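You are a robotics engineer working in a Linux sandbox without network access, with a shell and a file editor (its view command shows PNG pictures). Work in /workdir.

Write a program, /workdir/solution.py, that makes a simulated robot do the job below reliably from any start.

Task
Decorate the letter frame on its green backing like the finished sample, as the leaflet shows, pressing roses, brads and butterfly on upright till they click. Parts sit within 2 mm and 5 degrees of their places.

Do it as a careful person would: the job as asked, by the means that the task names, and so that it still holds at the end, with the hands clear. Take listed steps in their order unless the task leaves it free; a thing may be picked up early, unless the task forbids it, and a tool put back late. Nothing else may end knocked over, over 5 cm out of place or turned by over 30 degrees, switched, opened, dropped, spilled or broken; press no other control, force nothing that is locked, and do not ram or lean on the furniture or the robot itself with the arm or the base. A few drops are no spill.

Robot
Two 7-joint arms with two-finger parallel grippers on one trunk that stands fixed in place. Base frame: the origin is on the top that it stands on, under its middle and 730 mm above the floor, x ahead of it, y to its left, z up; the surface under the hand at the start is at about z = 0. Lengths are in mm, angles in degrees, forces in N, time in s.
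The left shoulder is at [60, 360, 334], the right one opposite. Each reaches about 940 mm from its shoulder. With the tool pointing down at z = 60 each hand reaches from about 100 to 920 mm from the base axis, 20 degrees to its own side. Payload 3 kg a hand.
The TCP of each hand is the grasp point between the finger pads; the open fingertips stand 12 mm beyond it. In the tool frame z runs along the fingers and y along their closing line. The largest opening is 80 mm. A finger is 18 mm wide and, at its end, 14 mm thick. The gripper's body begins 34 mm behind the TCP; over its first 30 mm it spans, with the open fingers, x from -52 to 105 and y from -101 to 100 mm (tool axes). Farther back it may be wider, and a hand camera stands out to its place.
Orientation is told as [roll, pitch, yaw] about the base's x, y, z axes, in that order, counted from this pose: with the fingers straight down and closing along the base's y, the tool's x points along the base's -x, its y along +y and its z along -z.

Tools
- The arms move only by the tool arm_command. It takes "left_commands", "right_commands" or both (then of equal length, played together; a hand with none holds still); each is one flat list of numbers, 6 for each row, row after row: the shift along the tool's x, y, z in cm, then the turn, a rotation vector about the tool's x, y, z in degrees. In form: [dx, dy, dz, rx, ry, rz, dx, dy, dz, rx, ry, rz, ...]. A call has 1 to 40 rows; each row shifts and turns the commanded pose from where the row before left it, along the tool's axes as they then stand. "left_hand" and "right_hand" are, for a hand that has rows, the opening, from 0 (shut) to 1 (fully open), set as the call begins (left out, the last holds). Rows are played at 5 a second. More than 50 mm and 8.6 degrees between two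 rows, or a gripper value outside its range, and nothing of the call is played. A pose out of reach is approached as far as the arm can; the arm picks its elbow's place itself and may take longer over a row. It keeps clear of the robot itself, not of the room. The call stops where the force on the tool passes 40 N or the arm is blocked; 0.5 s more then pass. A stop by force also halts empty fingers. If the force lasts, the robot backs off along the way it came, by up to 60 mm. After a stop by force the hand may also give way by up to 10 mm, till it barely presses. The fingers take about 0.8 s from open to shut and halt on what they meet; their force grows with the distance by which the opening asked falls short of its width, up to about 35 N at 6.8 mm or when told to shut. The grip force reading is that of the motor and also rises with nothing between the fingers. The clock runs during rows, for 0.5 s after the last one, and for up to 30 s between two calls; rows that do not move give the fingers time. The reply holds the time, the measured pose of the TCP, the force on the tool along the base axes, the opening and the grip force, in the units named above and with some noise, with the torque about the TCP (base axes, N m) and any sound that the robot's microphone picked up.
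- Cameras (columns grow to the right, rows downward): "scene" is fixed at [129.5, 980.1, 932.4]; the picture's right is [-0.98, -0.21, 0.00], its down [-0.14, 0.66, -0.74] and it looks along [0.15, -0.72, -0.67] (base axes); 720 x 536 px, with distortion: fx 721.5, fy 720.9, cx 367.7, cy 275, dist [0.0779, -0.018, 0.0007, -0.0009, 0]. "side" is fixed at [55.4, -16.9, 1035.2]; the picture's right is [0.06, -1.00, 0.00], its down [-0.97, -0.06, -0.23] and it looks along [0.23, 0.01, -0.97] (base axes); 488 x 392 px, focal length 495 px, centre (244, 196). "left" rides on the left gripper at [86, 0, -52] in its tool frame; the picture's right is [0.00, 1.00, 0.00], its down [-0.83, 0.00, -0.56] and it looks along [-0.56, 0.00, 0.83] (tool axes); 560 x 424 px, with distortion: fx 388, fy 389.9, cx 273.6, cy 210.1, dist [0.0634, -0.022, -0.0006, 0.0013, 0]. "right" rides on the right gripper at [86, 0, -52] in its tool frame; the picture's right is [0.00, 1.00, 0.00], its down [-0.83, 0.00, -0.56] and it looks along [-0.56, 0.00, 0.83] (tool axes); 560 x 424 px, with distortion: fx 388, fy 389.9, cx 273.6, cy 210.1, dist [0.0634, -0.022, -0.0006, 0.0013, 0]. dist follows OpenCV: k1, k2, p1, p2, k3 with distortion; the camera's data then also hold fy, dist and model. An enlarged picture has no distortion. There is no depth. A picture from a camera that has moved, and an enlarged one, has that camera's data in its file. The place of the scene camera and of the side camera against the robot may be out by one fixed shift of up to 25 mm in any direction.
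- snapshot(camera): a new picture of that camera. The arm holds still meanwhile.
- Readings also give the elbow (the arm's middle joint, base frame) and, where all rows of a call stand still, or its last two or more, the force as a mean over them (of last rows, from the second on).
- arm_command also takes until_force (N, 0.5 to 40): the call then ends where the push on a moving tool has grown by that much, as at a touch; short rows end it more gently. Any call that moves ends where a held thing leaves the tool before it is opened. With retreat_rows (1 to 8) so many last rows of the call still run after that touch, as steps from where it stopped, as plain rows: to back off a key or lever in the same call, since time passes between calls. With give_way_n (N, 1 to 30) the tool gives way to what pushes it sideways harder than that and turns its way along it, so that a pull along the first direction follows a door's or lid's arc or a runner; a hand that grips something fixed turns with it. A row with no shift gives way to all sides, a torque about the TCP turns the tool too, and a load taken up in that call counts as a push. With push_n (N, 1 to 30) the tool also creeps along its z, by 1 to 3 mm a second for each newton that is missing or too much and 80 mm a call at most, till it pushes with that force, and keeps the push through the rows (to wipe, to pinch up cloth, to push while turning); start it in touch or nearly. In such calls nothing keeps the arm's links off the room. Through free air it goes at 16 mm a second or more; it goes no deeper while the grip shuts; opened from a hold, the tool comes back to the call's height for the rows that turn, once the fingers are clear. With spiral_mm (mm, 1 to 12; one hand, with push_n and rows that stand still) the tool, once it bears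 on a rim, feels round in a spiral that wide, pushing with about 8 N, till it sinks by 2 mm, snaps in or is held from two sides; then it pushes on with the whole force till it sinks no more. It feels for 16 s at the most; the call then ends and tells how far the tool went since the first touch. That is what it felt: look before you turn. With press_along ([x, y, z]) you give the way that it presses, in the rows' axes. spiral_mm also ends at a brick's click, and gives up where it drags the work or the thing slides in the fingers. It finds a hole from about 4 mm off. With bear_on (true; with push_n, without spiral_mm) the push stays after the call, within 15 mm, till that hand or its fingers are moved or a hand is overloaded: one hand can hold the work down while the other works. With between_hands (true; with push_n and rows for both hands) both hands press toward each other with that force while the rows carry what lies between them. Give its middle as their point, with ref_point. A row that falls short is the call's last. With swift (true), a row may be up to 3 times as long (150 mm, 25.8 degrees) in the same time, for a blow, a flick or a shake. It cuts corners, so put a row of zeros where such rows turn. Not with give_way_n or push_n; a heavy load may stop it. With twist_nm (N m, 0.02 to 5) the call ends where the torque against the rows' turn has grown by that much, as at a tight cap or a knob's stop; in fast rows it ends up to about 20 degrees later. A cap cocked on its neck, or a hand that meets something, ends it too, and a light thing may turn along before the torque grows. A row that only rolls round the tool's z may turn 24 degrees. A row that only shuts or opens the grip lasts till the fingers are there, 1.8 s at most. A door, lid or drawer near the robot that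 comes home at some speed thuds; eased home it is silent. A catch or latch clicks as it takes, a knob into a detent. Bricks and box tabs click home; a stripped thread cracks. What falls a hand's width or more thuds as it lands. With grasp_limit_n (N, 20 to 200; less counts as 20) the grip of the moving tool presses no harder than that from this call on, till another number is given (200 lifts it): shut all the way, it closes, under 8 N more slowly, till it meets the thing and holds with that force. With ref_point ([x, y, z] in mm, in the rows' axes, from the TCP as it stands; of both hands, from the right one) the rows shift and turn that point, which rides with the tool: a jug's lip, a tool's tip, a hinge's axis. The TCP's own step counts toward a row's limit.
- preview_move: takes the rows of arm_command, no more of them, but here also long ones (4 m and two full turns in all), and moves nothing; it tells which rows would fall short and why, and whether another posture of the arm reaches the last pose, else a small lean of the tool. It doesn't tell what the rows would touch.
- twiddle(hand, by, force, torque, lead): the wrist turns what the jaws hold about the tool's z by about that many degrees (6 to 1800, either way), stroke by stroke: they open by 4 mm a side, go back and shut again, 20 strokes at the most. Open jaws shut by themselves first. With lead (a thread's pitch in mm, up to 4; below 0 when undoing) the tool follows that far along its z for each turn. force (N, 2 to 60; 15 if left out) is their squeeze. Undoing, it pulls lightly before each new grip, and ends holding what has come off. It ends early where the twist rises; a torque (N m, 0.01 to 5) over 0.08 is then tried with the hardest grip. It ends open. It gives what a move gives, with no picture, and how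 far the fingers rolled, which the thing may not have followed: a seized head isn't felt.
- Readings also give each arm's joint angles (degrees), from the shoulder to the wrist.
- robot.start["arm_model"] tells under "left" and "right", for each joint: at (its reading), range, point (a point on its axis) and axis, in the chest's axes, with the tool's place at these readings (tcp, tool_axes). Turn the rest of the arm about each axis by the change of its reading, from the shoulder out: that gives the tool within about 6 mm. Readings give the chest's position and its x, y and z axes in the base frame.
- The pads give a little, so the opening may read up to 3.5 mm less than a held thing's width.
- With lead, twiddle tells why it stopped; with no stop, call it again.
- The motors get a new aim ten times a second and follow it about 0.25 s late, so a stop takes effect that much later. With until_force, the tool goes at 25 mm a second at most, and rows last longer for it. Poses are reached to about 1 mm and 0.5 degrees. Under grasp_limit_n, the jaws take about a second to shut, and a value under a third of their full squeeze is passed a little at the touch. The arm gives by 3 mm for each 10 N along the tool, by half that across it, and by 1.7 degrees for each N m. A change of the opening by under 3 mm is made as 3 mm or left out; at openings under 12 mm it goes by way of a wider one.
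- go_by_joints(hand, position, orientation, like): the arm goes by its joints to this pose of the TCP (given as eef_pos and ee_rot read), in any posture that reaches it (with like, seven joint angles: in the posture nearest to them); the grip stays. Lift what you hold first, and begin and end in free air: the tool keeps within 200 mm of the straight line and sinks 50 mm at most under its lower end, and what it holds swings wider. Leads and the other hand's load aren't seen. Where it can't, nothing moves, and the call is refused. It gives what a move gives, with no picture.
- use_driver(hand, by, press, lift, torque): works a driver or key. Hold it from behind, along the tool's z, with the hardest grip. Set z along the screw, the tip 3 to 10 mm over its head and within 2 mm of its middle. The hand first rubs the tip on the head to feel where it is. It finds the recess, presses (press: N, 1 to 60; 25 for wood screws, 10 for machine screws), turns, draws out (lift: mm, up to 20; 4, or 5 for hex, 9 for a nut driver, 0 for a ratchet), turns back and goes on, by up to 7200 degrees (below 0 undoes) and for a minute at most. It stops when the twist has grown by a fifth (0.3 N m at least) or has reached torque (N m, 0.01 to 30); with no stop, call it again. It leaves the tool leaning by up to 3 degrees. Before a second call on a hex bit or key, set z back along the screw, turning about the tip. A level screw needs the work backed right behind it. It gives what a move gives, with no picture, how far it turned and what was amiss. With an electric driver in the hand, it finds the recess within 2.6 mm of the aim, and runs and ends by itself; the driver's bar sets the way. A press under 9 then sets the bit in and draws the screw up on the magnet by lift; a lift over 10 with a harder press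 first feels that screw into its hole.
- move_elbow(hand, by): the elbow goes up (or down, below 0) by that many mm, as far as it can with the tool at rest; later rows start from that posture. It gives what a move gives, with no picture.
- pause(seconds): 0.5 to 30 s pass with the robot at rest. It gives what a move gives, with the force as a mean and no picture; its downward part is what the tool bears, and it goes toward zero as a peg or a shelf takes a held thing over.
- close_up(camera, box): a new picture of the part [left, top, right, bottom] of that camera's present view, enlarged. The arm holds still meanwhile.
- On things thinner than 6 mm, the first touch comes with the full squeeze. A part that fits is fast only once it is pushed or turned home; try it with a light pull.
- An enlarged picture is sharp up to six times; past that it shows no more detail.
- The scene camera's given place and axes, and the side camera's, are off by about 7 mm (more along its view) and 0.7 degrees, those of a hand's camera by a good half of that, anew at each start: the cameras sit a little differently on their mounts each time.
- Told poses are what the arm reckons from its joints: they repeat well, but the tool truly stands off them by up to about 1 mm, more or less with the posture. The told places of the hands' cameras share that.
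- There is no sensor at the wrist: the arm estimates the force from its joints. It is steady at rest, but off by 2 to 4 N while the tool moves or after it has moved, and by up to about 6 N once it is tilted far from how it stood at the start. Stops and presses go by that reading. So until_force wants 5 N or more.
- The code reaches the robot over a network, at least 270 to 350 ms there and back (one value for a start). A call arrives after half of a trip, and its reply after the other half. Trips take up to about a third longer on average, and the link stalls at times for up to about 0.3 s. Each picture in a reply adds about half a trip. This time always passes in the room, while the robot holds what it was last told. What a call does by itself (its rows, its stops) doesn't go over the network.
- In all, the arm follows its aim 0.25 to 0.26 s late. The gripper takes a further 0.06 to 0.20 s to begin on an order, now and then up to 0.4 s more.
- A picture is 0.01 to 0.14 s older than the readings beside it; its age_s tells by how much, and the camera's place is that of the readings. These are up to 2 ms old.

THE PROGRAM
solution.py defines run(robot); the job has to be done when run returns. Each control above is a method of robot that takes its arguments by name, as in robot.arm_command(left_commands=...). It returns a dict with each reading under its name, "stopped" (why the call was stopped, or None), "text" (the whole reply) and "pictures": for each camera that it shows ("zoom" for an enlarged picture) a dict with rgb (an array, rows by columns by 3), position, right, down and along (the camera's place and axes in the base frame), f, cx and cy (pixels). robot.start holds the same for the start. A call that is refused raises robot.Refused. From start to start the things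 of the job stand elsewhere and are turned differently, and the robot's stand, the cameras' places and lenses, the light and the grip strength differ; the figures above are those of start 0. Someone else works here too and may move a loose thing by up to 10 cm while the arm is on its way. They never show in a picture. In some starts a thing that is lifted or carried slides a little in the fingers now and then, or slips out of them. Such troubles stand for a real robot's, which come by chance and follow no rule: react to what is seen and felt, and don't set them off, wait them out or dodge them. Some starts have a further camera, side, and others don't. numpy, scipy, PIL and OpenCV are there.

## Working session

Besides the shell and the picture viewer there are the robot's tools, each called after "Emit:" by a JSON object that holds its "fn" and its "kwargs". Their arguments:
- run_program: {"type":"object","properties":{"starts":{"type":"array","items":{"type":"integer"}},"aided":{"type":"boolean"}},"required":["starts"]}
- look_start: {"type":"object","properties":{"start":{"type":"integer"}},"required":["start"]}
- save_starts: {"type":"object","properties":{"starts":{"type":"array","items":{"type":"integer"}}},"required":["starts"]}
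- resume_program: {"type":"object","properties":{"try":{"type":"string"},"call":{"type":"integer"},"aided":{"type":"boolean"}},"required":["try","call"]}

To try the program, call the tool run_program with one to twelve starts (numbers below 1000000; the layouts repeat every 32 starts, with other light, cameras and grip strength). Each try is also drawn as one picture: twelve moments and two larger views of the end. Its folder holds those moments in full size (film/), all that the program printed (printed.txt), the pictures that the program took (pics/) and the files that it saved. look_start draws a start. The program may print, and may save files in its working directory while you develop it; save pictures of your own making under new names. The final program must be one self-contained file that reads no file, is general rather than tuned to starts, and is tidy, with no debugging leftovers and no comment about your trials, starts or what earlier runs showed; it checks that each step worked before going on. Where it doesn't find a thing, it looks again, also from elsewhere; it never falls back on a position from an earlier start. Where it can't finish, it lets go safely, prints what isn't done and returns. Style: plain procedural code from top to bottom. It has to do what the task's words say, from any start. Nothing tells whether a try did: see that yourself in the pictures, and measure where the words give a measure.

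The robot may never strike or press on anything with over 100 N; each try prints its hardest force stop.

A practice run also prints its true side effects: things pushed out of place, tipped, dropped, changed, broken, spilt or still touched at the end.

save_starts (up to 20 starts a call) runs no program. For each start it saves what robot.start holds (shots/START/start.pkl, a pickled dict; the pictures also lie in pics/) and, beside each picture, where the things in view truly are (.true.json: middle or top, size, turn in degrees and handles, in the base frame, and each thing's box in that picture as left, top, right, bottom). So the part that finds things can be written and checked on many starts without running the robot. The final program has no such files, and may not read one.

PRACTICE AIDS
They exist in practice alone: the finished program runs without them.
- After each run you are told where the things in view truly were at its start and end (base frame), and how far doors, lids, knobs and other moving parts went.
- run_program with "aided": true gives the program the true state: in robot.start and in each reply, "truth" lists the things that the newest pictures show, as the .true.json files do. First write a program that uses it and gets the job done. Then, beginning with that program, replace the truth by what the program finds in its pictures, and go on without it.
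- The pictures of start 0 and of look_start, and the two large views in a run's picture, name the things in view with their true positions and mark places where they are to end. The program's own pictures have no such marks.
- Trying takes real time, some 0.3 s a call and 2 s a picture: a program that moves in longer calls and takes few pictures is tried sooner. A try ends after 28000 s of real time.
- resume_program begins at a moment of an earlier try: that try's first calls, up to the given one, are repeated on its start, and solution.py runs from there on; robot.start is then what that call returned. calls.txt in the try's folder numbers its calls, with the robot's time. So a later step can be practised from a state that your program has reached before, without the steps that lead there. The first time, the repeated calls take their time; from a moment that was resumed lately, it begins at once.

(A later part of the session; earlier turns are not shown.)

```bash
cd /workdir && cat src/80_seating* src/90_run* dev_head.py build.py t7.py lg.sh
```

```text
# ---------------------------------------------------------------- setting parts on their pegs

PRESS_FORCE = 28.0


def look_past_load(job):
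    follow_hand(job)
    return without(photograph(job, job.hand), [job.held], 3.0)


def misplacement(job, seat, part):
    """How far a part is from its seat: sideways, in height at its worst point, and in turn."""
    p, R = seat_pose(job, seat)
    cloud = SHAPES[part.kind].cloud
    heights = (cloud @ part.R.T + part.p - p)[:, 2] - cloud[:, 2]
    return norm((middle_of(part) - p)[:2]), abs(heights).max(), abs(wrap(heading(R.T @ part.R[:, 0]), KINDS[part.kind].period))


def in_place(job, seat, part):
    aside, height, turned = misplacement(job, seat, part)
    return aside < 2.2 and height < 3.2 and turned < 4.2


def lower_onto_pegs(job, seat, p, R):
    """Lowers the held part onto its pegs, feels for them if it stands on top, and presses it home if it is to click."""
    hand, clicks = job.hand, KINDS[seat.kind].clicks
    slide(job, hand, [(p + (seat.rise + 4) * UP, R, 25), (p - 0.8 * UP, R, 10)], until_force=TOUCH)
    if pose(job, hand)[0][2] - p[2] > 3.3 and seat.kind != "collar":
        play(job, hand, [STILL] * 10, push_n=PRESS_FORCE if clicks else 9, spiral_mm=3.5)
    elif clicks and not job.clicked:
        play(job, hand, [STILL] * 15, push_n=PRESS_FORCE)


def inspect(job, hand, part):
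    """Measures a part that was just let go, from close by and from above; gives the two pictures."""
    views = [look_at(job, hand, part)]
    rise(job, hand)
    views.append(look_at(job, hand, part))
    part.share = measure(views, part)
    return views


def mount(job, seat, turns):
    """Carries the held part to its seat, sets it on its pegs and looks how it sits."""
    hand, part = job.hand, job.held

    def goal():
        p, R = seat_pose(job, seat)
        return tool_for(part.hold, p, R @ turns)

    p, R = goal()
    posture = reach_cost(job, hand, p, R, part.width, joints_now(job, hand))[1]
    if posture is None:
        raise Setback(f"the seat of the {part.kind} is out of reach with this grip")
    go_to(job, hand, station(p, R), R, posture)
    views = [look_past_load(job)]
    locate_work(job, views, 3)
    p, R = goal()
    move(job, hand, p + HOVER * UP, R)
    views.append(look_past_load(job))
    if not locate_work(job, views, 1.5) and part.kind != "frame":
        job.work_in_doubt = True
        raise Setback("the frame does not show where it should be")
    share = part.share
    shift, tipped = sense_hold(job, FIRM_HOLD, share)
    if shift > 3.5 or tipped > 7 or part.share < max(share - 0.25, 0.3):
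        raise Setback(f"the {part.kind} has slid in the fingers")
    lower_onto_pegs(job, seat, *goal())
    release(job)
    views = inspect(job, hand, part)
    if part.kind == "frame":
        p, R, share = fit_board(job, job.backing, [without(view, [part]) for view in views], 1.5)
        if share > 0.5:
            job.backing.p, job.backing.R = p, R


def press_with_fingertips(job, part):
    """Presses a part that sits on its peg from above with the shut fingers, and looks how it then sits."""
    hand, R = job.hand, tool_axes(heading(-pose(job, job.hand)[1][:, 0]))
    p = part.p + (SHAPES[part.kind].cloud[:, 2].max() + FINGERTIP) * UP
    move(job, hand, p + 30 * UP, R, opening=0)
    slide(job, hand, [(p + 5 * UP, R, 25), (p - 6 * UP, R, 10)], until_force=TOUCH)
    play(job, hand, [STILL] * 20, push_n=30)
    draw_back(job, hand)
    play(job, hand, [STILL] * 3, 50)
    inspect(job, hand, part)
# ---------------------------------------------------------------- the job

def new_job(robot):
    """All that the program knows and learns."""
    pictures = robot.start["pictures"]
    job = SimpleNamespace(
        robot=robot, now=robot.start, random=np.random.default_rng(0), hand="left", held=None, trying=None,
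        fixed_cameras=[pictures[name]["position"] for name in ("scene", "side") if name in pictures],
        backing=SimpleNamespace(kind="backing", p=np.array([350.0, 110, 14]), R=turn(2, -90)),
        seats=[SimpleNamespace(kind=kind, base=base, place=np.array(place, float), rise=rise, part=None, detours=0, flaw=None)
               for kind, base, place, rise in DESIGN],
        loose=[], failures=[], calibrated=[], lost_at=None, clicked=False, work_in_doubt=False,
        load={hand: NO_LOAD for hand in HANDS}, fix={hand: np.zeros(6) for hand in HANDS},
        cast={hand: np.zeros(2) for hand in HANDS}, bias={hand: np.zeros(3) for hand in HANDS})
    job.aim = {hand: pose(job, hand) for hand in HANDS}
    return job


def attempt(step, *arguments, tries=2):
    """Runs a step until it comes off, a few times at most; tells whether it did."""
    for _ in range(tries):
        try:
            step(*arguments)
            return True
        except Setback as trouble:
            print(f"Setback: {trouble}")
    return False


def free_hand(job):
    """Gets the working hand clear, and lays down what it still holds."""
    if not job.held and opening_now(job, job.hand) < 70:
        play(job, job.hand, [STILL] * 3, opening_now(job, job.hand) + 8)
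    rise(job, job.hand)
    if job.held:
        lay_down(job)


def set_down_here(job):
    """Lowers the held part straight down till it touches, and lets go."""
    p, R = pose(job, job.hand)
    slide(job, job.hand, [(p - min(p[2] - 12, 190) * UP, R, 25)], until_force=TOUCH)
    release(job)
    rise(job, job.hand)


def recover(job):
    """After a setback: remembers the grip that failed, frees the hand, and finds the work again if need be."""
    if job.trying:
        job.failures.append(job.trying)
        job.trying = None
    if not attempt(free_hand, job, tries=3) and job.held:
        attempt(set_down_here, job, tries=1)
    if job.work_in_doubt:
        job.work_in_doubt = not attempt(find_work, job)


def advance(job, seat, part):
    """Takes a loose part to its seat, or to a free spot where it will lie better; tells whether it now sits."""
    clicks = KINDS[seat.kind].clicks
    plan = approach(job, part, seat)
    if not in_place(job, seat, part) and not (job.clicked and misplacement(job, seat, part)[0] < 4):
        pick_up(job, part, plan)
        if plan.turns is None:
            seat.detours += 1
            lay_down(job)
            return False
        mount(job, seat, plan.turns)
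    if clicks and not job.clicked and in_place(job, seat, part):
        press_with_fingertips(job, part)
    if not (clicks and job.clicked or part.share > 0.3 and in_place(job, seat, part)):
        raise Setback(f"the {part.kind} does not sit on its pegs")
    if clicks and not job.clicked:
        seat.flaw = "gave no click"
    elif misplacement(job, seat, part)[2] > 5:
        seat.flaw = "seems to sit turned"
    return True


def fill(job, seat):
    """Gets a part onto one seat, looking for it and trying anew as needed."""
    job.clicked = False
    for _ in range(12):
        part = loose_part(job, seat.kind)
        if not part:
            return
        try:
            if advance(job, seat, part):
                forget(job, part)
                seat.part, job.trying = part, None
                rise(job, job.hand)
                return
        except Setback as trouble:
            print(f"Setback: {trouble}")
            recover(job)


def can_take_part(job, seat):
    """Whether all that lies under a seat is there."""
    collars = [other for other in job.seats if other.kind == "collar" and norm(other.place + 8 * UP - seat.place) < 1]
    return seat is job.seats[0] or all(other.part for other in job.seats[:1] + collars)


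def check_unfastened(job):
    """Looks whether the swirls and the letter, which only rest on their pegs, are still in place."""
    hand = stand_to_see(job, job.calibrated, job.backing.p, NEARER)[0]
    locate_work(job, [photograph(job, hand)], 3)
    for seat in job.seats[1:4]:
        if seat.part:
            seen = guess_near(look_at(job, hand, seat.part), seat.kind, *seat_pose(job, seat))
            aside, _, turned = misplacement(job, seat, seen)
            if seen.share < 0.3 or aside > 3.5 or turned > 8:
                lose(job, seat.part, seen.p)
                seat.part = None


def run(robot):
    job = new_job(robot)
    if attempt(find_backing, job):
        for hand in HANDS:
            if attempt(calibrate_hand, job, hand):
                sweep(job, hand)
    if job.calibrated:
        for seat in job.seats:
            if can_take_part(job, seat):
                fill(job, seat)
        if job.seats[0].part and attempt(check_unfastened, job):
            for seat in job.seats[1:4]:
                if not seat.part:
                    fill(job, seat)
    for hand in HANDS:
        attempt(park, job, hand)
    flaws = [f"the {seat.kind} at {seat.place[:2].tolist()} {seat.flaw if seat.part else 'is missing'}"
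             for seat in job.seats if seat.flaw or not seat.part]
    print("Not done: " + "; ".join(flaws) if flaws else "All parts are in place.")
import pickle,time,os,builtins,traceback
LOG=open('log.txt','a'); VF=open('views.pkl','ab'); TILES=[]; DEV=SimpleNamespace(n=0,job=None,t0=time.time())
np.set_printoptions(suppress=True,linewidth=200,precision=2)
def print(*a,**k): builtins.print(*a,**k,file=LOG,flush=True)
def r1(a,n=1): return str(np.round(np.asarray(a,float),n).tolist()).replace(' ','')
class Spy:
    def __init__(s,r): s.r=r; s.start=r.start; s.n=0; s.Refused=r.Refused
    def __getattr__(s,k):
        def f(**a):
            s.n+=1
            try: r=getattr(s.r,k)(**a)
            except s.Refused as e: print('REFUSED',k,e,{q:v for q,v in a.items() if 'commands' not in q}); raise
            if k in('snapshot','close_up','preview_move'): return r
            h=a.get('hand') or ('left' if 'left_commands' in a else 'right')
            extra=[l for l in r['text'].split('\n') if not l.startswith(('t:','left_','right_','chest','left joints allow','right joints allow'))]
            opts={k:round(v,2) if isinstance(v,float) else v for k,v in a.items() if k not in('hand','position','orientation','like') and 'commands' not in k}
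            print(f"  [{s.n}] t{r.get('t')} {k[:3]} {h[0]} {r.get(h+'_eef_pos')} {r.get(h+'_ee_rot')} F{r.get(h+'_wrist_force')} o{r.get(h+'_opening')}/{r.get(h+'_finger_force')}".replace(', ',','),r1(r.get(h+'_joint angles'),0).replace('.0','') if k[0]=='g' else '',opts or '',*extra,'STOP' if r['stopped'] else '')
            return r
        return f
def hook(name,after=None,before=None):
    f=globals()[name]
    def g(*a,**k):
        b=before(*a,**k) if before else None
        r=f(*a,**k)
        if after: after(r,b,*a,**k)
        return r
    globals()[name]=g
def tile(v,kind,p,R,text,size=200):
    px,n,d=expected_edges(v,SHAPES[kind],p,R); c=(px.min(0)+px.max(0))/2; k=size/(np.ptp(px,axis=0).max()*1.3+6)
    if kind in('frame','backing'): c,k=np.array([280,210]),size/560
    im=cv2.warpAffine(np.ascontiguousarray(v.rgb[...,::-1]),np.array([[k,0,size/2-c[0]*k],[0,k,size/2-c[1]*k]]),(size,size),flags=cv2.INTER_CUBIC)
    im=np.uint8(np.clip(255*(im/max(np.percentile(im,98),1))**.85,0,255))
    for q,r in zip((px-c)*k+size/2,d): cv2.circle(im,tuple(np.round(np.clip(q,-999,999)*8).astype(int).tolist()),4,(255,255,0) if r else (255,0,0),-1,cv2.LINE_AA,3)
    cv2.putText(im,f'{v.n} {text}',(2,12),0,.42,(0,0,0),3); cv2.putText(im,f'{v.n} {text}',(2,12),0,.42,(255,255,255))
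    os.makedirs('tiles',exist_ok=True); cv2.imwrite(f'tiles/{v.n:03d}_{text.split()[0]}.png',im)
def desc(p): return f'{p.kind} {r1(p.p)} yaw {heading(p.R[:,0]):.1f} tilt {tilt_of(p.R):.1f}'
def a_job(job,b,robot): job.robot=Spy(robot); DEV.job=job
def a_photo(v,b,job,hand,*a):
    DEV.n+=1; v.n=DEV.n; DEV.view=v
    pickle.dump(dict({k:x for k,x in vars(v).items() if k not in('tones','slopes','hidden','directions','rgb')},png=cv2.imencode('.png',v.rgb)[1],hand=hand,fix=job.fix[hand],call=job.robot.n,
        parts=[(q.kind,q.p,q.R) for q in job.loose],seated=[(q.kind,q.p,q.R) for q in seated_parts(job)],backing=(job.backing.p,job.backing.R)),VF); VF.flush()
def a_ident(r,b,v,kinds,point,reach):
    print('ident',v.n,len(kinds),r1(point,0),r and f'{desc(r)} m{r.merit:.0f} s{r.share:.2f} o{r.off:.2f}')
    if r: tile(v,r.kind,r.p,r.R,'id '+r.kind)
def a_measure(r,b,views,part):
    print('measure',[v.n for v in views],desc(part),f's{r:.2f} moved',r1(part.p-b[0],2),r1(twist_of(part.R@b[1].T)))
    for v in views: tile(v,part.kind,part.p,part.R,'ms '+part.kind)
def a_settle(r,b,job,views,part):
    if part.p is not b[0]: print('settle',desc(part))
def a_hold(r,b,job,*a):
    h=job.held.hold; m=SHAPES[job.held.kind].middle
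    print('hold',DEV.view.n,job.held.kind,'shift',r1(h[0]+h[1]@m-b[0]-b[1]@m,2),'turn',r1(twist_of(h[1]@b[1].T)),f's{job.held.share:.2f}','at',r1(h[0]),'axis',r1(h[1][:,2],3)); tile(DEV.view,job.held.kind,job.held.p,job.held.R,'hold')
def a_board(r,b,job,q,views,*a):
    print('base',[v.n for v in views],q.kind,r1(r[0],2),round(heading(r[1][:,0]),2),'moved',r1(r[0]-q.p,2),f's{r[2]:.2f}'); tile(views[-1],q.kind,r[0],r[1],'base')
def a_plan(p,b,job,part,seat,*a): print('plan',part.kind,p.hand,r1(p.p),'yaw',round(heading(-p.R[:,0])),'lean',round(np.degrees(np.arctan2(p.R[2,0],-p.R[2,2]))),'w',round(p.width,1),'cost',round(p.cost,1),'direct' if p.turns is not None else 'STAGE')
def a_fill(r,b,job,seat):
    e=''
    if seat.part:
        p,R=seat_pose(job,seat); q=seat.part; e=f"{r1((q.p-p)@R,2)} yaw {wrap(heading(R.T@q.R[:,0]),KINDS[q.kind].period):.1f} tilt {tilt_of(q.R):.1f} {r1(misplacement(job,seat,q))} s{q.share:.2f} {seat.flaw or ''}"
    print('SEAT',seat.kind,r1(seat.place,0),'t',job.now['t'],'real',round(time.time()-DEV.t0),'cpu',round(time.process_time()),'call',job.robot.n,'OK' if seat.part else 'MISSING',e)
hook('new_job',a_job); hook('photograph',a_photo); hook('identify',a_ident)
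hook('measure',a_measure,lambda v,p:(p.p,p.R)); hook('settle',a_settle,lambda j,v,p:(p.p,p.R)); hook('sense_hold',a_hold,lambda job,*a:job.held.hold)
hook('fit_board',a_board); hook('best_plan',a_plan); hook('fill',a_fill)
hook('lower_onto_pegs',None,lambda job,seat,p,R:print('goal',r1(p-job.bias[job.hand])))
hook('calibrate_hand',lambda r,b,job,h:print('CAL',h,job.fix[h],job.bias[h],job.cast[h],job.backing.p))
hook('sweep',lambda r,b,job,h:print('LOOSE',len(job.loose),[(p.kind,r1(p.p,0),round(tilt_of(p.R)),round(p.merit)) for p in job.loose]))
_run=run
def run(robot):
    try: _run(robot)
    except BaseException: print(traceback.format_exc()); builtins.print(traceback.format_exc()[-600:])
def a_recover(job):
    DEV.setbacks=getattr(DEV,'setbacks',0)+1
    if DEV.setbacks>DEV.most or job.now['t']>DEV.longest: raise KeyboardInterrupt('too many setbacks')
DEV.most=10; DEV.longest=1500
hook('recover',None,a_recover)
import glob,sys
def source(skip=()):
    return '\n\n'.join(open(f).read().rstrip()+'\n' for f in sorted(glob.glob('/workdir/src/*.py')) if not any(k in f for k in skip))
def load():
    import types; m=types.ModuleType('sol'); exec(compile(source(),'sol','exec'),m.__dict__); return m
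if __name__=='__main__':
    s=source()
    for f in sys.argv[1:]: s+='\n\n'+open(f).read()
    open('/workdir/solution.py','w').write(s)
from inst import *
import json,time,sys
YB=json.load(open('yb.json'))
def lean_of(R): return np.degrees(np.arctan2(R[2,0],-R[2,2]))
def mkjob(s):
    job=SimpleNamespace(backing=SimpleNamespace(kind='backing',p=np.array([350.,YB[s],14]),R=turn(2,-90)),fixed_cameras=[],load={h:NO_LOAD for h in HANDS},calibrated=list(HANDS),hand='left',failures=[],loose=[],
      seats=[SimpleNamespace(kind=k,base=b,place=np.array(p,float),rise=r,part=None,detours=0) for k,b,p,r in DESIGN],now={h+'_joint angles':REST for h in HANDS})
    for t in json.load(open(f'shots/{s}/pics/000_scene.true.json'))['things']:
        if t['name'] not in KIND: continue
        p,R=origin(t); k=KIND[t['name']]
        if t['tilt']>13 and KINDS[k].waist:
            R=turn(2,np.random.uniform(0,360))@turn(0,t['tilt']); c=np.array(t['centre'],float); p=resting(SH[k],R,grounded(job,c))
        elif t['tilt']>0: p[2]=level_at(job,p[None],8)[0]
        job.loose.append(SimpleNamespace(kind=k,p=p,R=R,merit=50,tilt=t['tilt']))
    return job
if __name__=='__main__':
  np.random.seed(0); T=[]
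  for s in range(int(sys.argv[1]),int(sys.argv[2])):
    job=mkjob(s)
    for seat in job.seats:
        c=[p for p in job.loose if p.kind==seat.kind]
        if c:
            part=c[0]; r=min(norm(part.p[:2]-[60,y]) for y in (356.4,-356.4)); t=time.time()
            try:
                pl=best_plan(job,part,seat); T.append(time.time()-t)
                if pl.cost>14 and not 35<pl.cost<50: print(s,part.kind,part.p.round().tolist(),'r',round(r),'tilt',part.tilt,pl.hand[0],'cost',round(pl.cost),'lean',round(lean_of(pl.R)),'direct' if pl.turns is not None else 'stage')
                if pl.turns is None: T.append(-1)
            except Setback as e: print(s,part.kind,part.p.round(),'r',round(r),'FAIL')
            forget(job,part)
        p,R=seat_pose(job,seat); seat.part=SimpleNamespace(kind=seat.kind,p=p,R=R)
  T=np.array(T); print('staged',(T<0).sum(),'time',T[T>0].mean(),T.max())
#!/bin/bash
# lg.sh run 'from-pattern' nlines [skip]
awk -v pat="$2" '$0~pat{f=1} f' /workdir/runs/*$1/log.txt | grep -v '^ident.*None' | sed 's/hardest press[^:]*: [0-9]* N//;s/stops so far: [0-9]*\(, the hardest at [0-9]* N\)\?//;s/; the commanded pose is now the measured one//;s/\.0\([],]\)/\1/g;s/(the readings are from after the stop)//;s/  */ /g' | tail -n +$((${4:-0}+1)) | head -$3 | cut -c1-${W:-230}
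```

```bash
cd /workdir && cat src/55_search* src/45_fitting* src/30_pictures*
```

```text
# ---------------------------------------------------------------- looking round

SMALL_KINDS = [kind for kind in KINDS if kind != "frame"]
OVERVIEW = [(34, 0, 430), (20, 14, 400), (45, -11, 400)]
NEARER = [(34, 0, 300), (45, -11, 300), (15, 19, 300)]
PIXELS = np.stack(np.meshgrid(np.arange(560), np.arange(420)), -1)


def backing_axes(job, points):
    return (points - job.backing.p) @ job.backing.R


def level_at(job, points, margin=0.0):
    """The height of the table, the mat, the backing in its jig or the frame under each point."""
    q, m = backing_axes(job, points), 2 * margin
    level = np.where(within(q, 196 + m, 236 + m), 14.0, 6.0 * within(q, 720 + m, 320 + m, 0, -20))
    if job.seats[0].part:
        level[within(q, 164 + m, 204 + m) & ~within(q, 76 - m, 112 - m, 0, 4)] = 22.0
    return level


def grounded(job, point):
    return np.r_[point[:2], level_at(job, point[None])]


def seated_parts(job):
    return [seat.part for seat in job.seats if seat.part]


def find_backing(job):
    """Finds the backing roughly, from above."""
    views = []
    for hand, y, yaw in (("left", -30, 0), ("right", -150, 30), ("left", 150, -30)):
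        try:
            stand_to_see(job, [hand], np.array([320.0, y, 0]), OVERVIEW, [yaw, yaw - 30, yaw + 30])
            views.append(photograph(job, hand))
            job.backing.p, job.backing.R = spot_backing(views)
            return
        except Setback as trouble:
            print(f"Looking for the backing again: {trouble}")
    raise Setback("the backing was not found")


def calibrate_hand(job, hand):
    """Looks at the backing from five sides to learn the camera's mounting and colour cast, and the arm's offset."""
    views = []
    for yaws, stance in (([-90, -75, -105], (30, 0, 300)), ([-60, -75, -90, -45], (0, 40, 200)), ([0, 15, -15], (0, 34, 200)),
                         ([60, 75, 90, 45], (0, 40, 200)), ([90, 75, 60], (30, 0, 220))):
        try:
            stand_to_see(job, [hand], job.backing.p, [stance], np.add(yaws, 35 * MIRROR[hand]))
            views.append(photograph(job, hand))
        except Setback as trouble:
            print(f"One view of the backing is left out: {trouble}")
    fits = [calibrate(views, job.backing.p, job.backing.R @ turn(2, flip)) for flip in (0, 180) if len(views) > 2]
    fix, (p, R), agreement = max(fits, key=lambda fit: fit[2], default=(None, (None, None), 0))
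    if agreement < 0.5:
        raise Setback(f"the {hand} camera could not be calibrated")
    orange = shape_of([], at_heights(rectangle(76, 112, 0, 4), 0))
    for view in views:
        correct(view, fix)
    job.cast[hand] += np.median([tint_under(view, outline_of(view, orange, p, R)) for view in views], 0) - ORANGE_TINT
    job.fix[hand], job.backing.R = fix, R
    if not job.calibrated:
        job.backing.p = np.r_[p[:2], 14.0]
    job.bias[hand] += job.backing.p - p
    job.aim[hand] = (job.aim[hand][0] + job.backing.p - p, job.aim[hand][1])
    job.calibrated.append(hand)


def open_table(job, view):
    """A mask of where a picture shows the table, short of the display and the robot's feet."""
    places = on_level(view, PIXELS, 8)
    free = (view.hidden == 0) & (room_distance(job, places) > 2) & (places[..., 0] > -40) & in_picture(view, PIXELS, 10)
    for z in (8, 70):
        for hand in HANDS:
            free &= column_distance(hand, on_level(view, PIXELS, z)) > -8 - z / 3
    return free


def busy_spots(view):
    """For each pixel, how much the picture round it changes in every direction, as it does at a small part."""
    tones = cv2.GaussianBlur(np.log(cv2.medianBlur(view.rgb, 5).astype(np.float32) + 20), (0, 0), 1.4)
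    gx, gy = (cv2.Sobel(tones, -1, dx, 1 - dx, scale=1 / 8) for dx in (1, 0))
    size = (gx * gx + gy * gy).sum(2) + 0.025 ** 2
    xx, xy, yy = (cv2.GaussianBlur((a * b).sum(2) / size, (0, 0), 5) for a, b in ((gx, gx), (gx, gy), (gy, gy)))
    return (xx + yy) / 2 - np.hypot((xx - yy) / 2, xy)


def middle_of(part):
    return part.p + part.R @ SHAPES[part.kind].middle


def covers(part, point):
    q = (point - part.p) @ part.R
    if part.kind == "frame":
        return within(q, 170, 210) and not within(q, 66, 102, 0, 4)
    return norm((point - middle_of(part))[:2]) < 0.6 * SHAPES[part.kind].radius + 3


def footprint(part, centre):
    """A plan of a part in cells of a millimetre, round a point."""
    shape = SHAPES[part.kind]
    return paint(np.zeros((300, 300), np.uint8), shape, (shape.cloud @ part.R.T + part.p - centre)[:, :2] + 150)


def exclude_each_other(a, b):
    """Whether two guesses claim the same spot. Two clear ones of different kinds may lie side by side."""
    if a.kind == b.kind == "frame":
        return True
    if not covers(a, middle_of(b)) and not covers(b, middle_of(a)):
        return False
    first, second = footprint(a, a.p), footprint(b, a.p)
    return a.kind == b.kind or min(a.share, b.share) < 0.55 or (first & second).sum() > 0.2 * min(first.sum(), second.sum())


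def note_part(job, part):
    """Adds a part to the loose ones, unless a likelier one is known in the same place."""
    if any(norm(middle_of(other) - middle_of(part)) < 7 for other in seated_parts(job)[1:]):
        return
    rivals = [other for other in job.loose if exclude_each_other(part, other)]
    if all(other.merit < part.merit for other in rivals):
        for rival in rivals:
            forget(job, rival)
        job.loose.append(part)


def on_work(job, points):
    return within(backing_axes(job, points), 212, 252)


def loose_of(job, kind):
    return [part for part in job.loose if part.kind == kind]


def shortage(job, kind):
    """How many more parts of a kind are needed than are known."""
    return sum(seat.kind == kind and not seat.part for seat in job.seats) - len(loose_of(job, kind))


def survey(job, hand, wanted):
    """Finds the loose parts in a hand camera's present view, enlarging every spot that is not yet explained.

    If one kind is wanted, the work is searched too, and the search ends with the first part of that kind.
    """
    view = photograph(job, hand)
    known = len(loose_of(job, wanted))
    frame = None if job.seats[0].part else spot_frame(view)
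    if frame and within(backing_axes(job, frame.p), 1000, 560):
        note_part(job, frame)
    places = on_level(view, PIXELS, 12)
    spots = busy_spots(view) * open_table(job, view)
    spots *= spots > 0.24
    if wanted:
        spots *= (without(view, seated_parts(job)[1:], 3).hidden == 0) / (1 + norm(places - job.lost_at, axis=2) / 150)
    else:
        spots *= ~on_work(job, places)
    for _ in range(30):
        spots[without(view, job.loose, 9).hidden > 0] = 0
        if spots.max() == 0 or len(loose_of(job, wanted)) > known:
            return
        peak = np.array(np.unravel_index(spots.argmax(), spots.shape)[::-1])
        point = grounded(job, on_level(view, peak, 12))
        point = grounded(job, on_level(view, peak, point[2] + 6))
        kinds = [wanted] if wanted in SMALL_KINDS and on_work(job, point) else SMALL_KINDS
        part = identify(without(photograph(job, hand, point, 130), job.loose), kinds, point, 12)
        if part and (part.share > 0.52 or not on_work(job, point)):
            note_part(job, part)
        cv2.circle(spots, peak.tolist(), 3 if part and not covers(part, point) else 12, 0, -1)


def look_over(job, hands, point, stances, yaws, wanted=None):
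    try:
        survey(job, stand_to_see(job, hands, point, stances, yaws)[0], wanted)
    except Setback as trouble:
        print(f"One look over the table is left out: {trouble}")


def sweep(job, hand):
    """Looks over a hand's half of the table."""
    for side in (345, 115):
        point = np.array([300.0, job.backing.p[1] - MIRROR[hand] * side, 0])
        look_over(job, [hand], point, OVERVIEW, MIRROR[hand] * np.array([90, 75, 105, -90]))


def loose_part(job, kind):
    """The loose part of a kind to take next.

    It first looks for one that was just lost; if then none is known, at the parts that may have been mistaken, and all over.
    """
    def look(point, stances):
        look_over(job, job.calibrated, point, stances, job.random.integers(0, 360, 8), kind)

    if job.lost_at is not None:
        for stances in (OVERVIEW, NEARER):
            if shortage(job, kind) > 0:
                look(job.lost_at, stances)
    doubtful = sorted((part for part in job.loose if shortage(job, part.kind) < 0), key=merit_of)
    for part in doubtful[:6]:
        if not loose_of(job, kind):
            lose(job, part, part.p)
            look(job.lost_at, NEARER)
    places = [np.array([x, job.backing.p[1] + y, 0]) for x in (170, 420) for y in (-450, -220, 0, 220, 450)]
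    for place in sorted(places, key=lambda place: place[0] if job.lost_at is None else norm(place - job.lost_at)):
        if not loose_of(job, kind):
            job.lost_at = place
            look(place, NEARER)
    job.lost_at = None
    return max(loose_of(job, kind), key=lambda part: (on_work(job, part.p), part.merit), default=None)


def carry_work(job, base, p, R):
    """Gives the backing or the frame a new pose, and takes the rest of the work along."""
    origin, turned = base.p, turn(2, heading(R[:, 0]) - heading(base.R[:, 0]))
    for part in [job.backing] + seated_parts(job):
        part.p, part.R = p + turned @ (part.p - origin), turned @ part.R


def fit_board(job, board, views, reach):
    """The pose of the backing or the frame in these pictures, past whatever sits on it; and the share of its edges seen."""
    views = [without(view, [part for part in seated_parts(job) if part is not board]) for view in views]
    p, R = np.r_[board.p[:2], 14.0], turn(2, heading(board.R[:, 0]))
    return refine(views, SHAPES[board.kind], p, R, [0.3, 0.3, 2, 50, 50, 0.3], (reach, reach, 1.5, 1, 1, 0.6, 0.4, 0.4))


def locate_work(job, views, reach):
    """Measures the work anew, as the arm now stands; tells whether it shows where it should."""
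    base = job.seats[0].part or job.backing
    p, R, share = fit_board(job, base, views, reach)
    if share > 0.35:
        carry_work(job, base, p, R)
    return share > 0.35


def find_work(job):
    """Finds the work anew from above, in case it has been shifted."""
    hand = stand_to_see(job, job.calibrated, job.backing.p, OVERVIEW)[0]
    view = photograph(job, hand)
    frame = spot_frame(without(view, job.loose)) if job.seats[0].part else None
    if frame:
        carry_work(job, job.seats[0].part, np.r_[frame.p[:2], 14.0], turn(2, heading(frame.R[:, 0])))
    locate_work(job, [view], 4)
# ---------------------------------------------------------------- fitting forms to pictures

def paint(canvas, shape, pixels, value=1):
    """Fills a part's picture, given where its points fall."""
    fine = np.int32(np.clip(pixels, -4000, 4000) * 16)
    for span, convex in shape.pieces:
        cv2.fillPoly(canvas, [cv2.convexHull(fine[span]) if convex else fine[span]], value, shift=4)
    return canvas


def expected_edges(view, shape, p, R, detail=260):
    """The edges that a part shows in a picture: pixels, normals and depths. A large board shows only its top's lines."""
    facing = unit(view.position - p) @ R[:, 2]
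    lines = carried(shape.top if facing > 0.3 else shape.under if facing < -0.15 else shape.top[:0], p, R)
    if shape.radius > 100:
        marks, across, scale = traced(view, carried(shape.top, p, R))
        return marks, across, view.f / scale
    points = shape.cloud @ R.T + p
    pixels = project(view, points)
    zoom = (detail - 6) / np.ptp(pixels, axis=0).max()
    corner = pixels.min(0) - 3 / zoom
    canvas = paint(np.zeros((detail, detail), np.uint8), shape, (pixels - corner) * zoom)
    contour = max(cv2.findContours(canvas, cv2.RETR_EXTERNAL, cv2.CHAIN_APPROX_NONE)[0], key=len)[:, 0] / zoom + corner
    near = contour[(np.arange(0, len(contour), 2 + detail // 60)[:, None] + np.arange(-3, 4)) % len(contour)]
    rim, normals = near[:, 2:5].mean(1), unit(near[:, 4:].sum(1) - near[:, :3].sum(1))[:, ::-1] * [-1, 1]
    nearest = ((pixels * pixels).sum(1) - 2 * rim @ pixels.T).argmin(1)
    marks, across, _ = traced(view, lines)
    depths = (np.r_[points[nearest], lines[:, :3]] - view.position) @ view.axes[2]
    return np.r_[rim, marks], np.r_[normals, across], np.maximum(depths, 1)


def edge_worth(view, steepness):
    return steepness ** 2 / (steepness ** 2 + view.grain ** 2)


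def nearby_edges(view, pixels, normals, scale, spread):
    """The offset in mm from each expected point to the edges near it, and how well one of them suits (0 to 1)."""
    offsets = np.linspace(-2.6, 2.6, 15 + 2 * int(6 * spread)) * spread
    profile = edge_profiles(view, pixels, normals, scale, offsets)
    before, here, after = profile[:, :-2], profile[:, 1:-1], profile[:, 2:]
    crest = (here > before) & (here >= after)
    places = offsets[1:-1] + crest * (offsets[1] - offsets[0]) * (after - before) / (4 * here - 2 * before - 2 * after + 1e-9)
    weights = crest * edge_worth(view, here) * np.exp(-0.5 * (places / spread) ** 2)
    pull = weights * np.sqrt(here) + 1e-12
    return (pull * places).sum(1) / pull.sum(1), weights.max(1)


def refine(views, shape, p, R, firmness, spreads=(1.5, 1.5, 1, 1, 0.6, 0.6, 0.4, 0.4, 0.3, 0.3)):
    """Moves a part's pose until its edges lie on those of the pictures; gives the pose and the share of edges found.

    Firmness tells how strongly its middle's x, y, z and its three turns keep to where they began.
    """
    middle = first_middle = p + R @ shape.middle
    first_axes, hold = R, np.diag(np.square(firmness))
    for spread in spreads:
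        stiffness, push, found = hold.copy(), hold @ np.r_[first_middle - middle, twist_of(first_axes @ R.T)], []
        for view in views:
            pixels, normals, depths = expected_edges(view, shape, middle - R @ shape.middle, R)
            scale = view.f / depths
            offsets, worth = nearby_edges(view, pixels, normals, scale, max(spread, 1.2 / scale.mean()))
            seen = in_picture(view, pixels) & ~behind_fingers(view, pixels)
            rays = np.c_[(pixels - view.centre) / view.f, np.ones(len(pixels))]
            across = np.c_[normals, -(normals * rays[:, :2]).sum(1)] @ view.axes
            arms = view.position + depths[:, None] * rays @ view.axes - middle
            slopes = np.c_[across, np.radians(np.cross(arms, across))]
            weighted = slopes.T * seen * worth / (worth + 0.25)
            stiffness, push = stiffness + weighted @ slopes, push + weighted @ offsets
            found.append(worth[seen].sum() / max(seen.sum(), min(0.3 * len(seen), 60)))
        step = np.linalg.solve(stiffness + np.diag([0.3, 0.3, 0.3, 0.003, 0.003, 0.003]), push)
        middle, R = middle + step[:3], twist(step[3:]) @ R
    return middle - R @ shape.middle, R, np.mean(found)
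# ---------------------------------------------------------------- pictures

CAMERA_PLACE = np.array([86.0, 0.0, -52.0])
CAMERA_AXES = np.array([[0, 1, 0], [-1, 0, 0], [0, 0, 1]]) @ turn(1, 34.26)
FINGER_BLOCKS = [(-0.3, 15.5, -10, 13), (8, 22, -22, -6), (13, 29, -40, -16)]


def view_of(picture, fix, cast, tcp, opening):
    """A picture with its camera's corrected place, the slopes of its colours and what the fingers hide."""
    R = np.array([picture[k] for k in ("right", "down", "along")], float).T @ CAMERA_AXES
    view = SimpleNamespace(rgb=picture["rgb"], f=picture["f"], centre=np.array([picture["cx"], picture["cy"]]),
                           tool=(tcp, R), opening=opening, cast=cast, directions=None)
    view.tones = cv2.GaussianBlur(np.log(view.rgb.astype(np.float32) + 20), (0, 0), 0.9)
    view.slopes = [cv2.Sobel(view.tones, -1, dx, 1 - dx, scale=1 / 8) for dx in (1, 0)]
    view.grain = 0.008 + 1.5 * np.median(norm(view.slopes[0], axis=2))
    correct(view, fix)
    view.hidden = np.zeros(view.rgb.shape[:2], np.uint8)
    for side in (-1, 1):
        for inner, outer, back, front in FINGER_BLOCKS:
            block = [(x, side * (opening / 2 + y), z) for x in (-10, 10) for y in (inner, outer) for z in (back, front)]
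            cv2.fillConvexPoly(view.hidden, cv2.convexHull(project(view, block @ R.T + tcp).astype(np.int32)), 1)
    return view


def correct(view, fix):
    """Applies a camera's mounting error: a shift and a turn, both in its own axes."""
    p, R = view.tool
    view.position = p + R @ (CAMERA_PLACE + fix[:3] @ CAMERA_AXES)
    view.axes = twist(fix[3:]).T @ CAMERA_AXES @ R.T


def project(view, points):
    q = (points - view.position) @ view.axes.T
    return q[..., :2] / np.maximum(q[..., 2:], 1) * view.f + view.centre


def on_level(view, pixels, z):
    """Where the rays through these pixels meet a level plane."""
    rays = (pixels - view.centre) / view.f @ view.axes[:2] + view.axes[2]
    return view.position + rays * (z - view.position[2]) / rays[..., 2:]


def sample(image, pixels):
    """The image's values at a table of pixel places; zero outside it."""
    return cv2.remap(image, pixels.astype(np.float32), None, cv2.INTER_LINEAR)


def in_picture(view, pixels, margin=2):
    return ((pixels > margin) & (pixels < np.array(view.rgb.shape[1::-1]) - 1 - margin)).all(-1)


def photograph(job, hand, point=None, size=None):
    """A picture by a hand's camera: its whole view, or enlarged to show so many mm round a point."""
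    box = np.array([0.0, 0, 560, 420])
    if point is not None:
        p, R = pose(job, hand)
        q = CAMERA_AXES @ (R.T @ (point - p) - CAMERA_PLACE)
        lens, fix = job.robot.start["pictures"][hand], job.fix[hand]
        q = twist(fix[3:]).T @ (q - fix[:3])
        half = np.clip(size / 2 * lens["f"] / q[2], 35, 210) * np.array([4 / 3, 1])
        middle = np.clip(q[:2] / q[2] * lens["f"] + [lens["cx"], lens["cy"]], half, [560, 424] - half)
        box = np.clip(np.r_[middle - half, middle + half], 0, [560, 424, 560, 424])
    picture = job.robot.close_up(camera=hand, box=box.tolist())["pictures"]["zoom"]
    return view_of(picture, job.fix[hand], job.cast[hand], pose(job, hand)[0], opening_now(job, hand))


def viewpoint(point, yaw, lean, slant, distance):
    """The tool's pose from which its camera sees a point from that far, slanted that much from the vertical."""
    R = tool_axes(yaw, lean)
    return point + distance * turn(2, yaw) @ turn(1, -slant) @ UP - R @ CAMERA_PLACE, R


def stand_to_see(job, hands, point, stances, yaws=range(0, 360, 30)):
    """Takes a camera to the handiest of these stances (lean, slant, distance; the first is liked best)."""
    choices = []
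    for hand in hands:
        for rank, stance in enumerate(stances):
            for yaw in yaws:
                p, R = viewpoint(point, yaw, *stance)
                if min(room_distance(job, p), column_distance(hand, p)) > 15:
                    J, cost = best_posture(job, hand, p, R, joints_now(job, hand), CRUISE_FLOOR)
                    choices.append((cost + 1.5 * rank, hand, yaw, J, p, R))
            if choices and min(c[0] for c in choices) < 1.5 * rank + 2.5:
                break
    for cost, hand, yaw, J, p, R in sorted(choices, key=lambda c: c[0])[:6]:
        if cost < 20:
            try:
                go_to(job, hand, p, R, J)
                return hand, yaw
            except Setback as trouble:
                print(f"Trying another viewpoint: {trouble}")
    raise Setback("no viewpoint can be reached")
```

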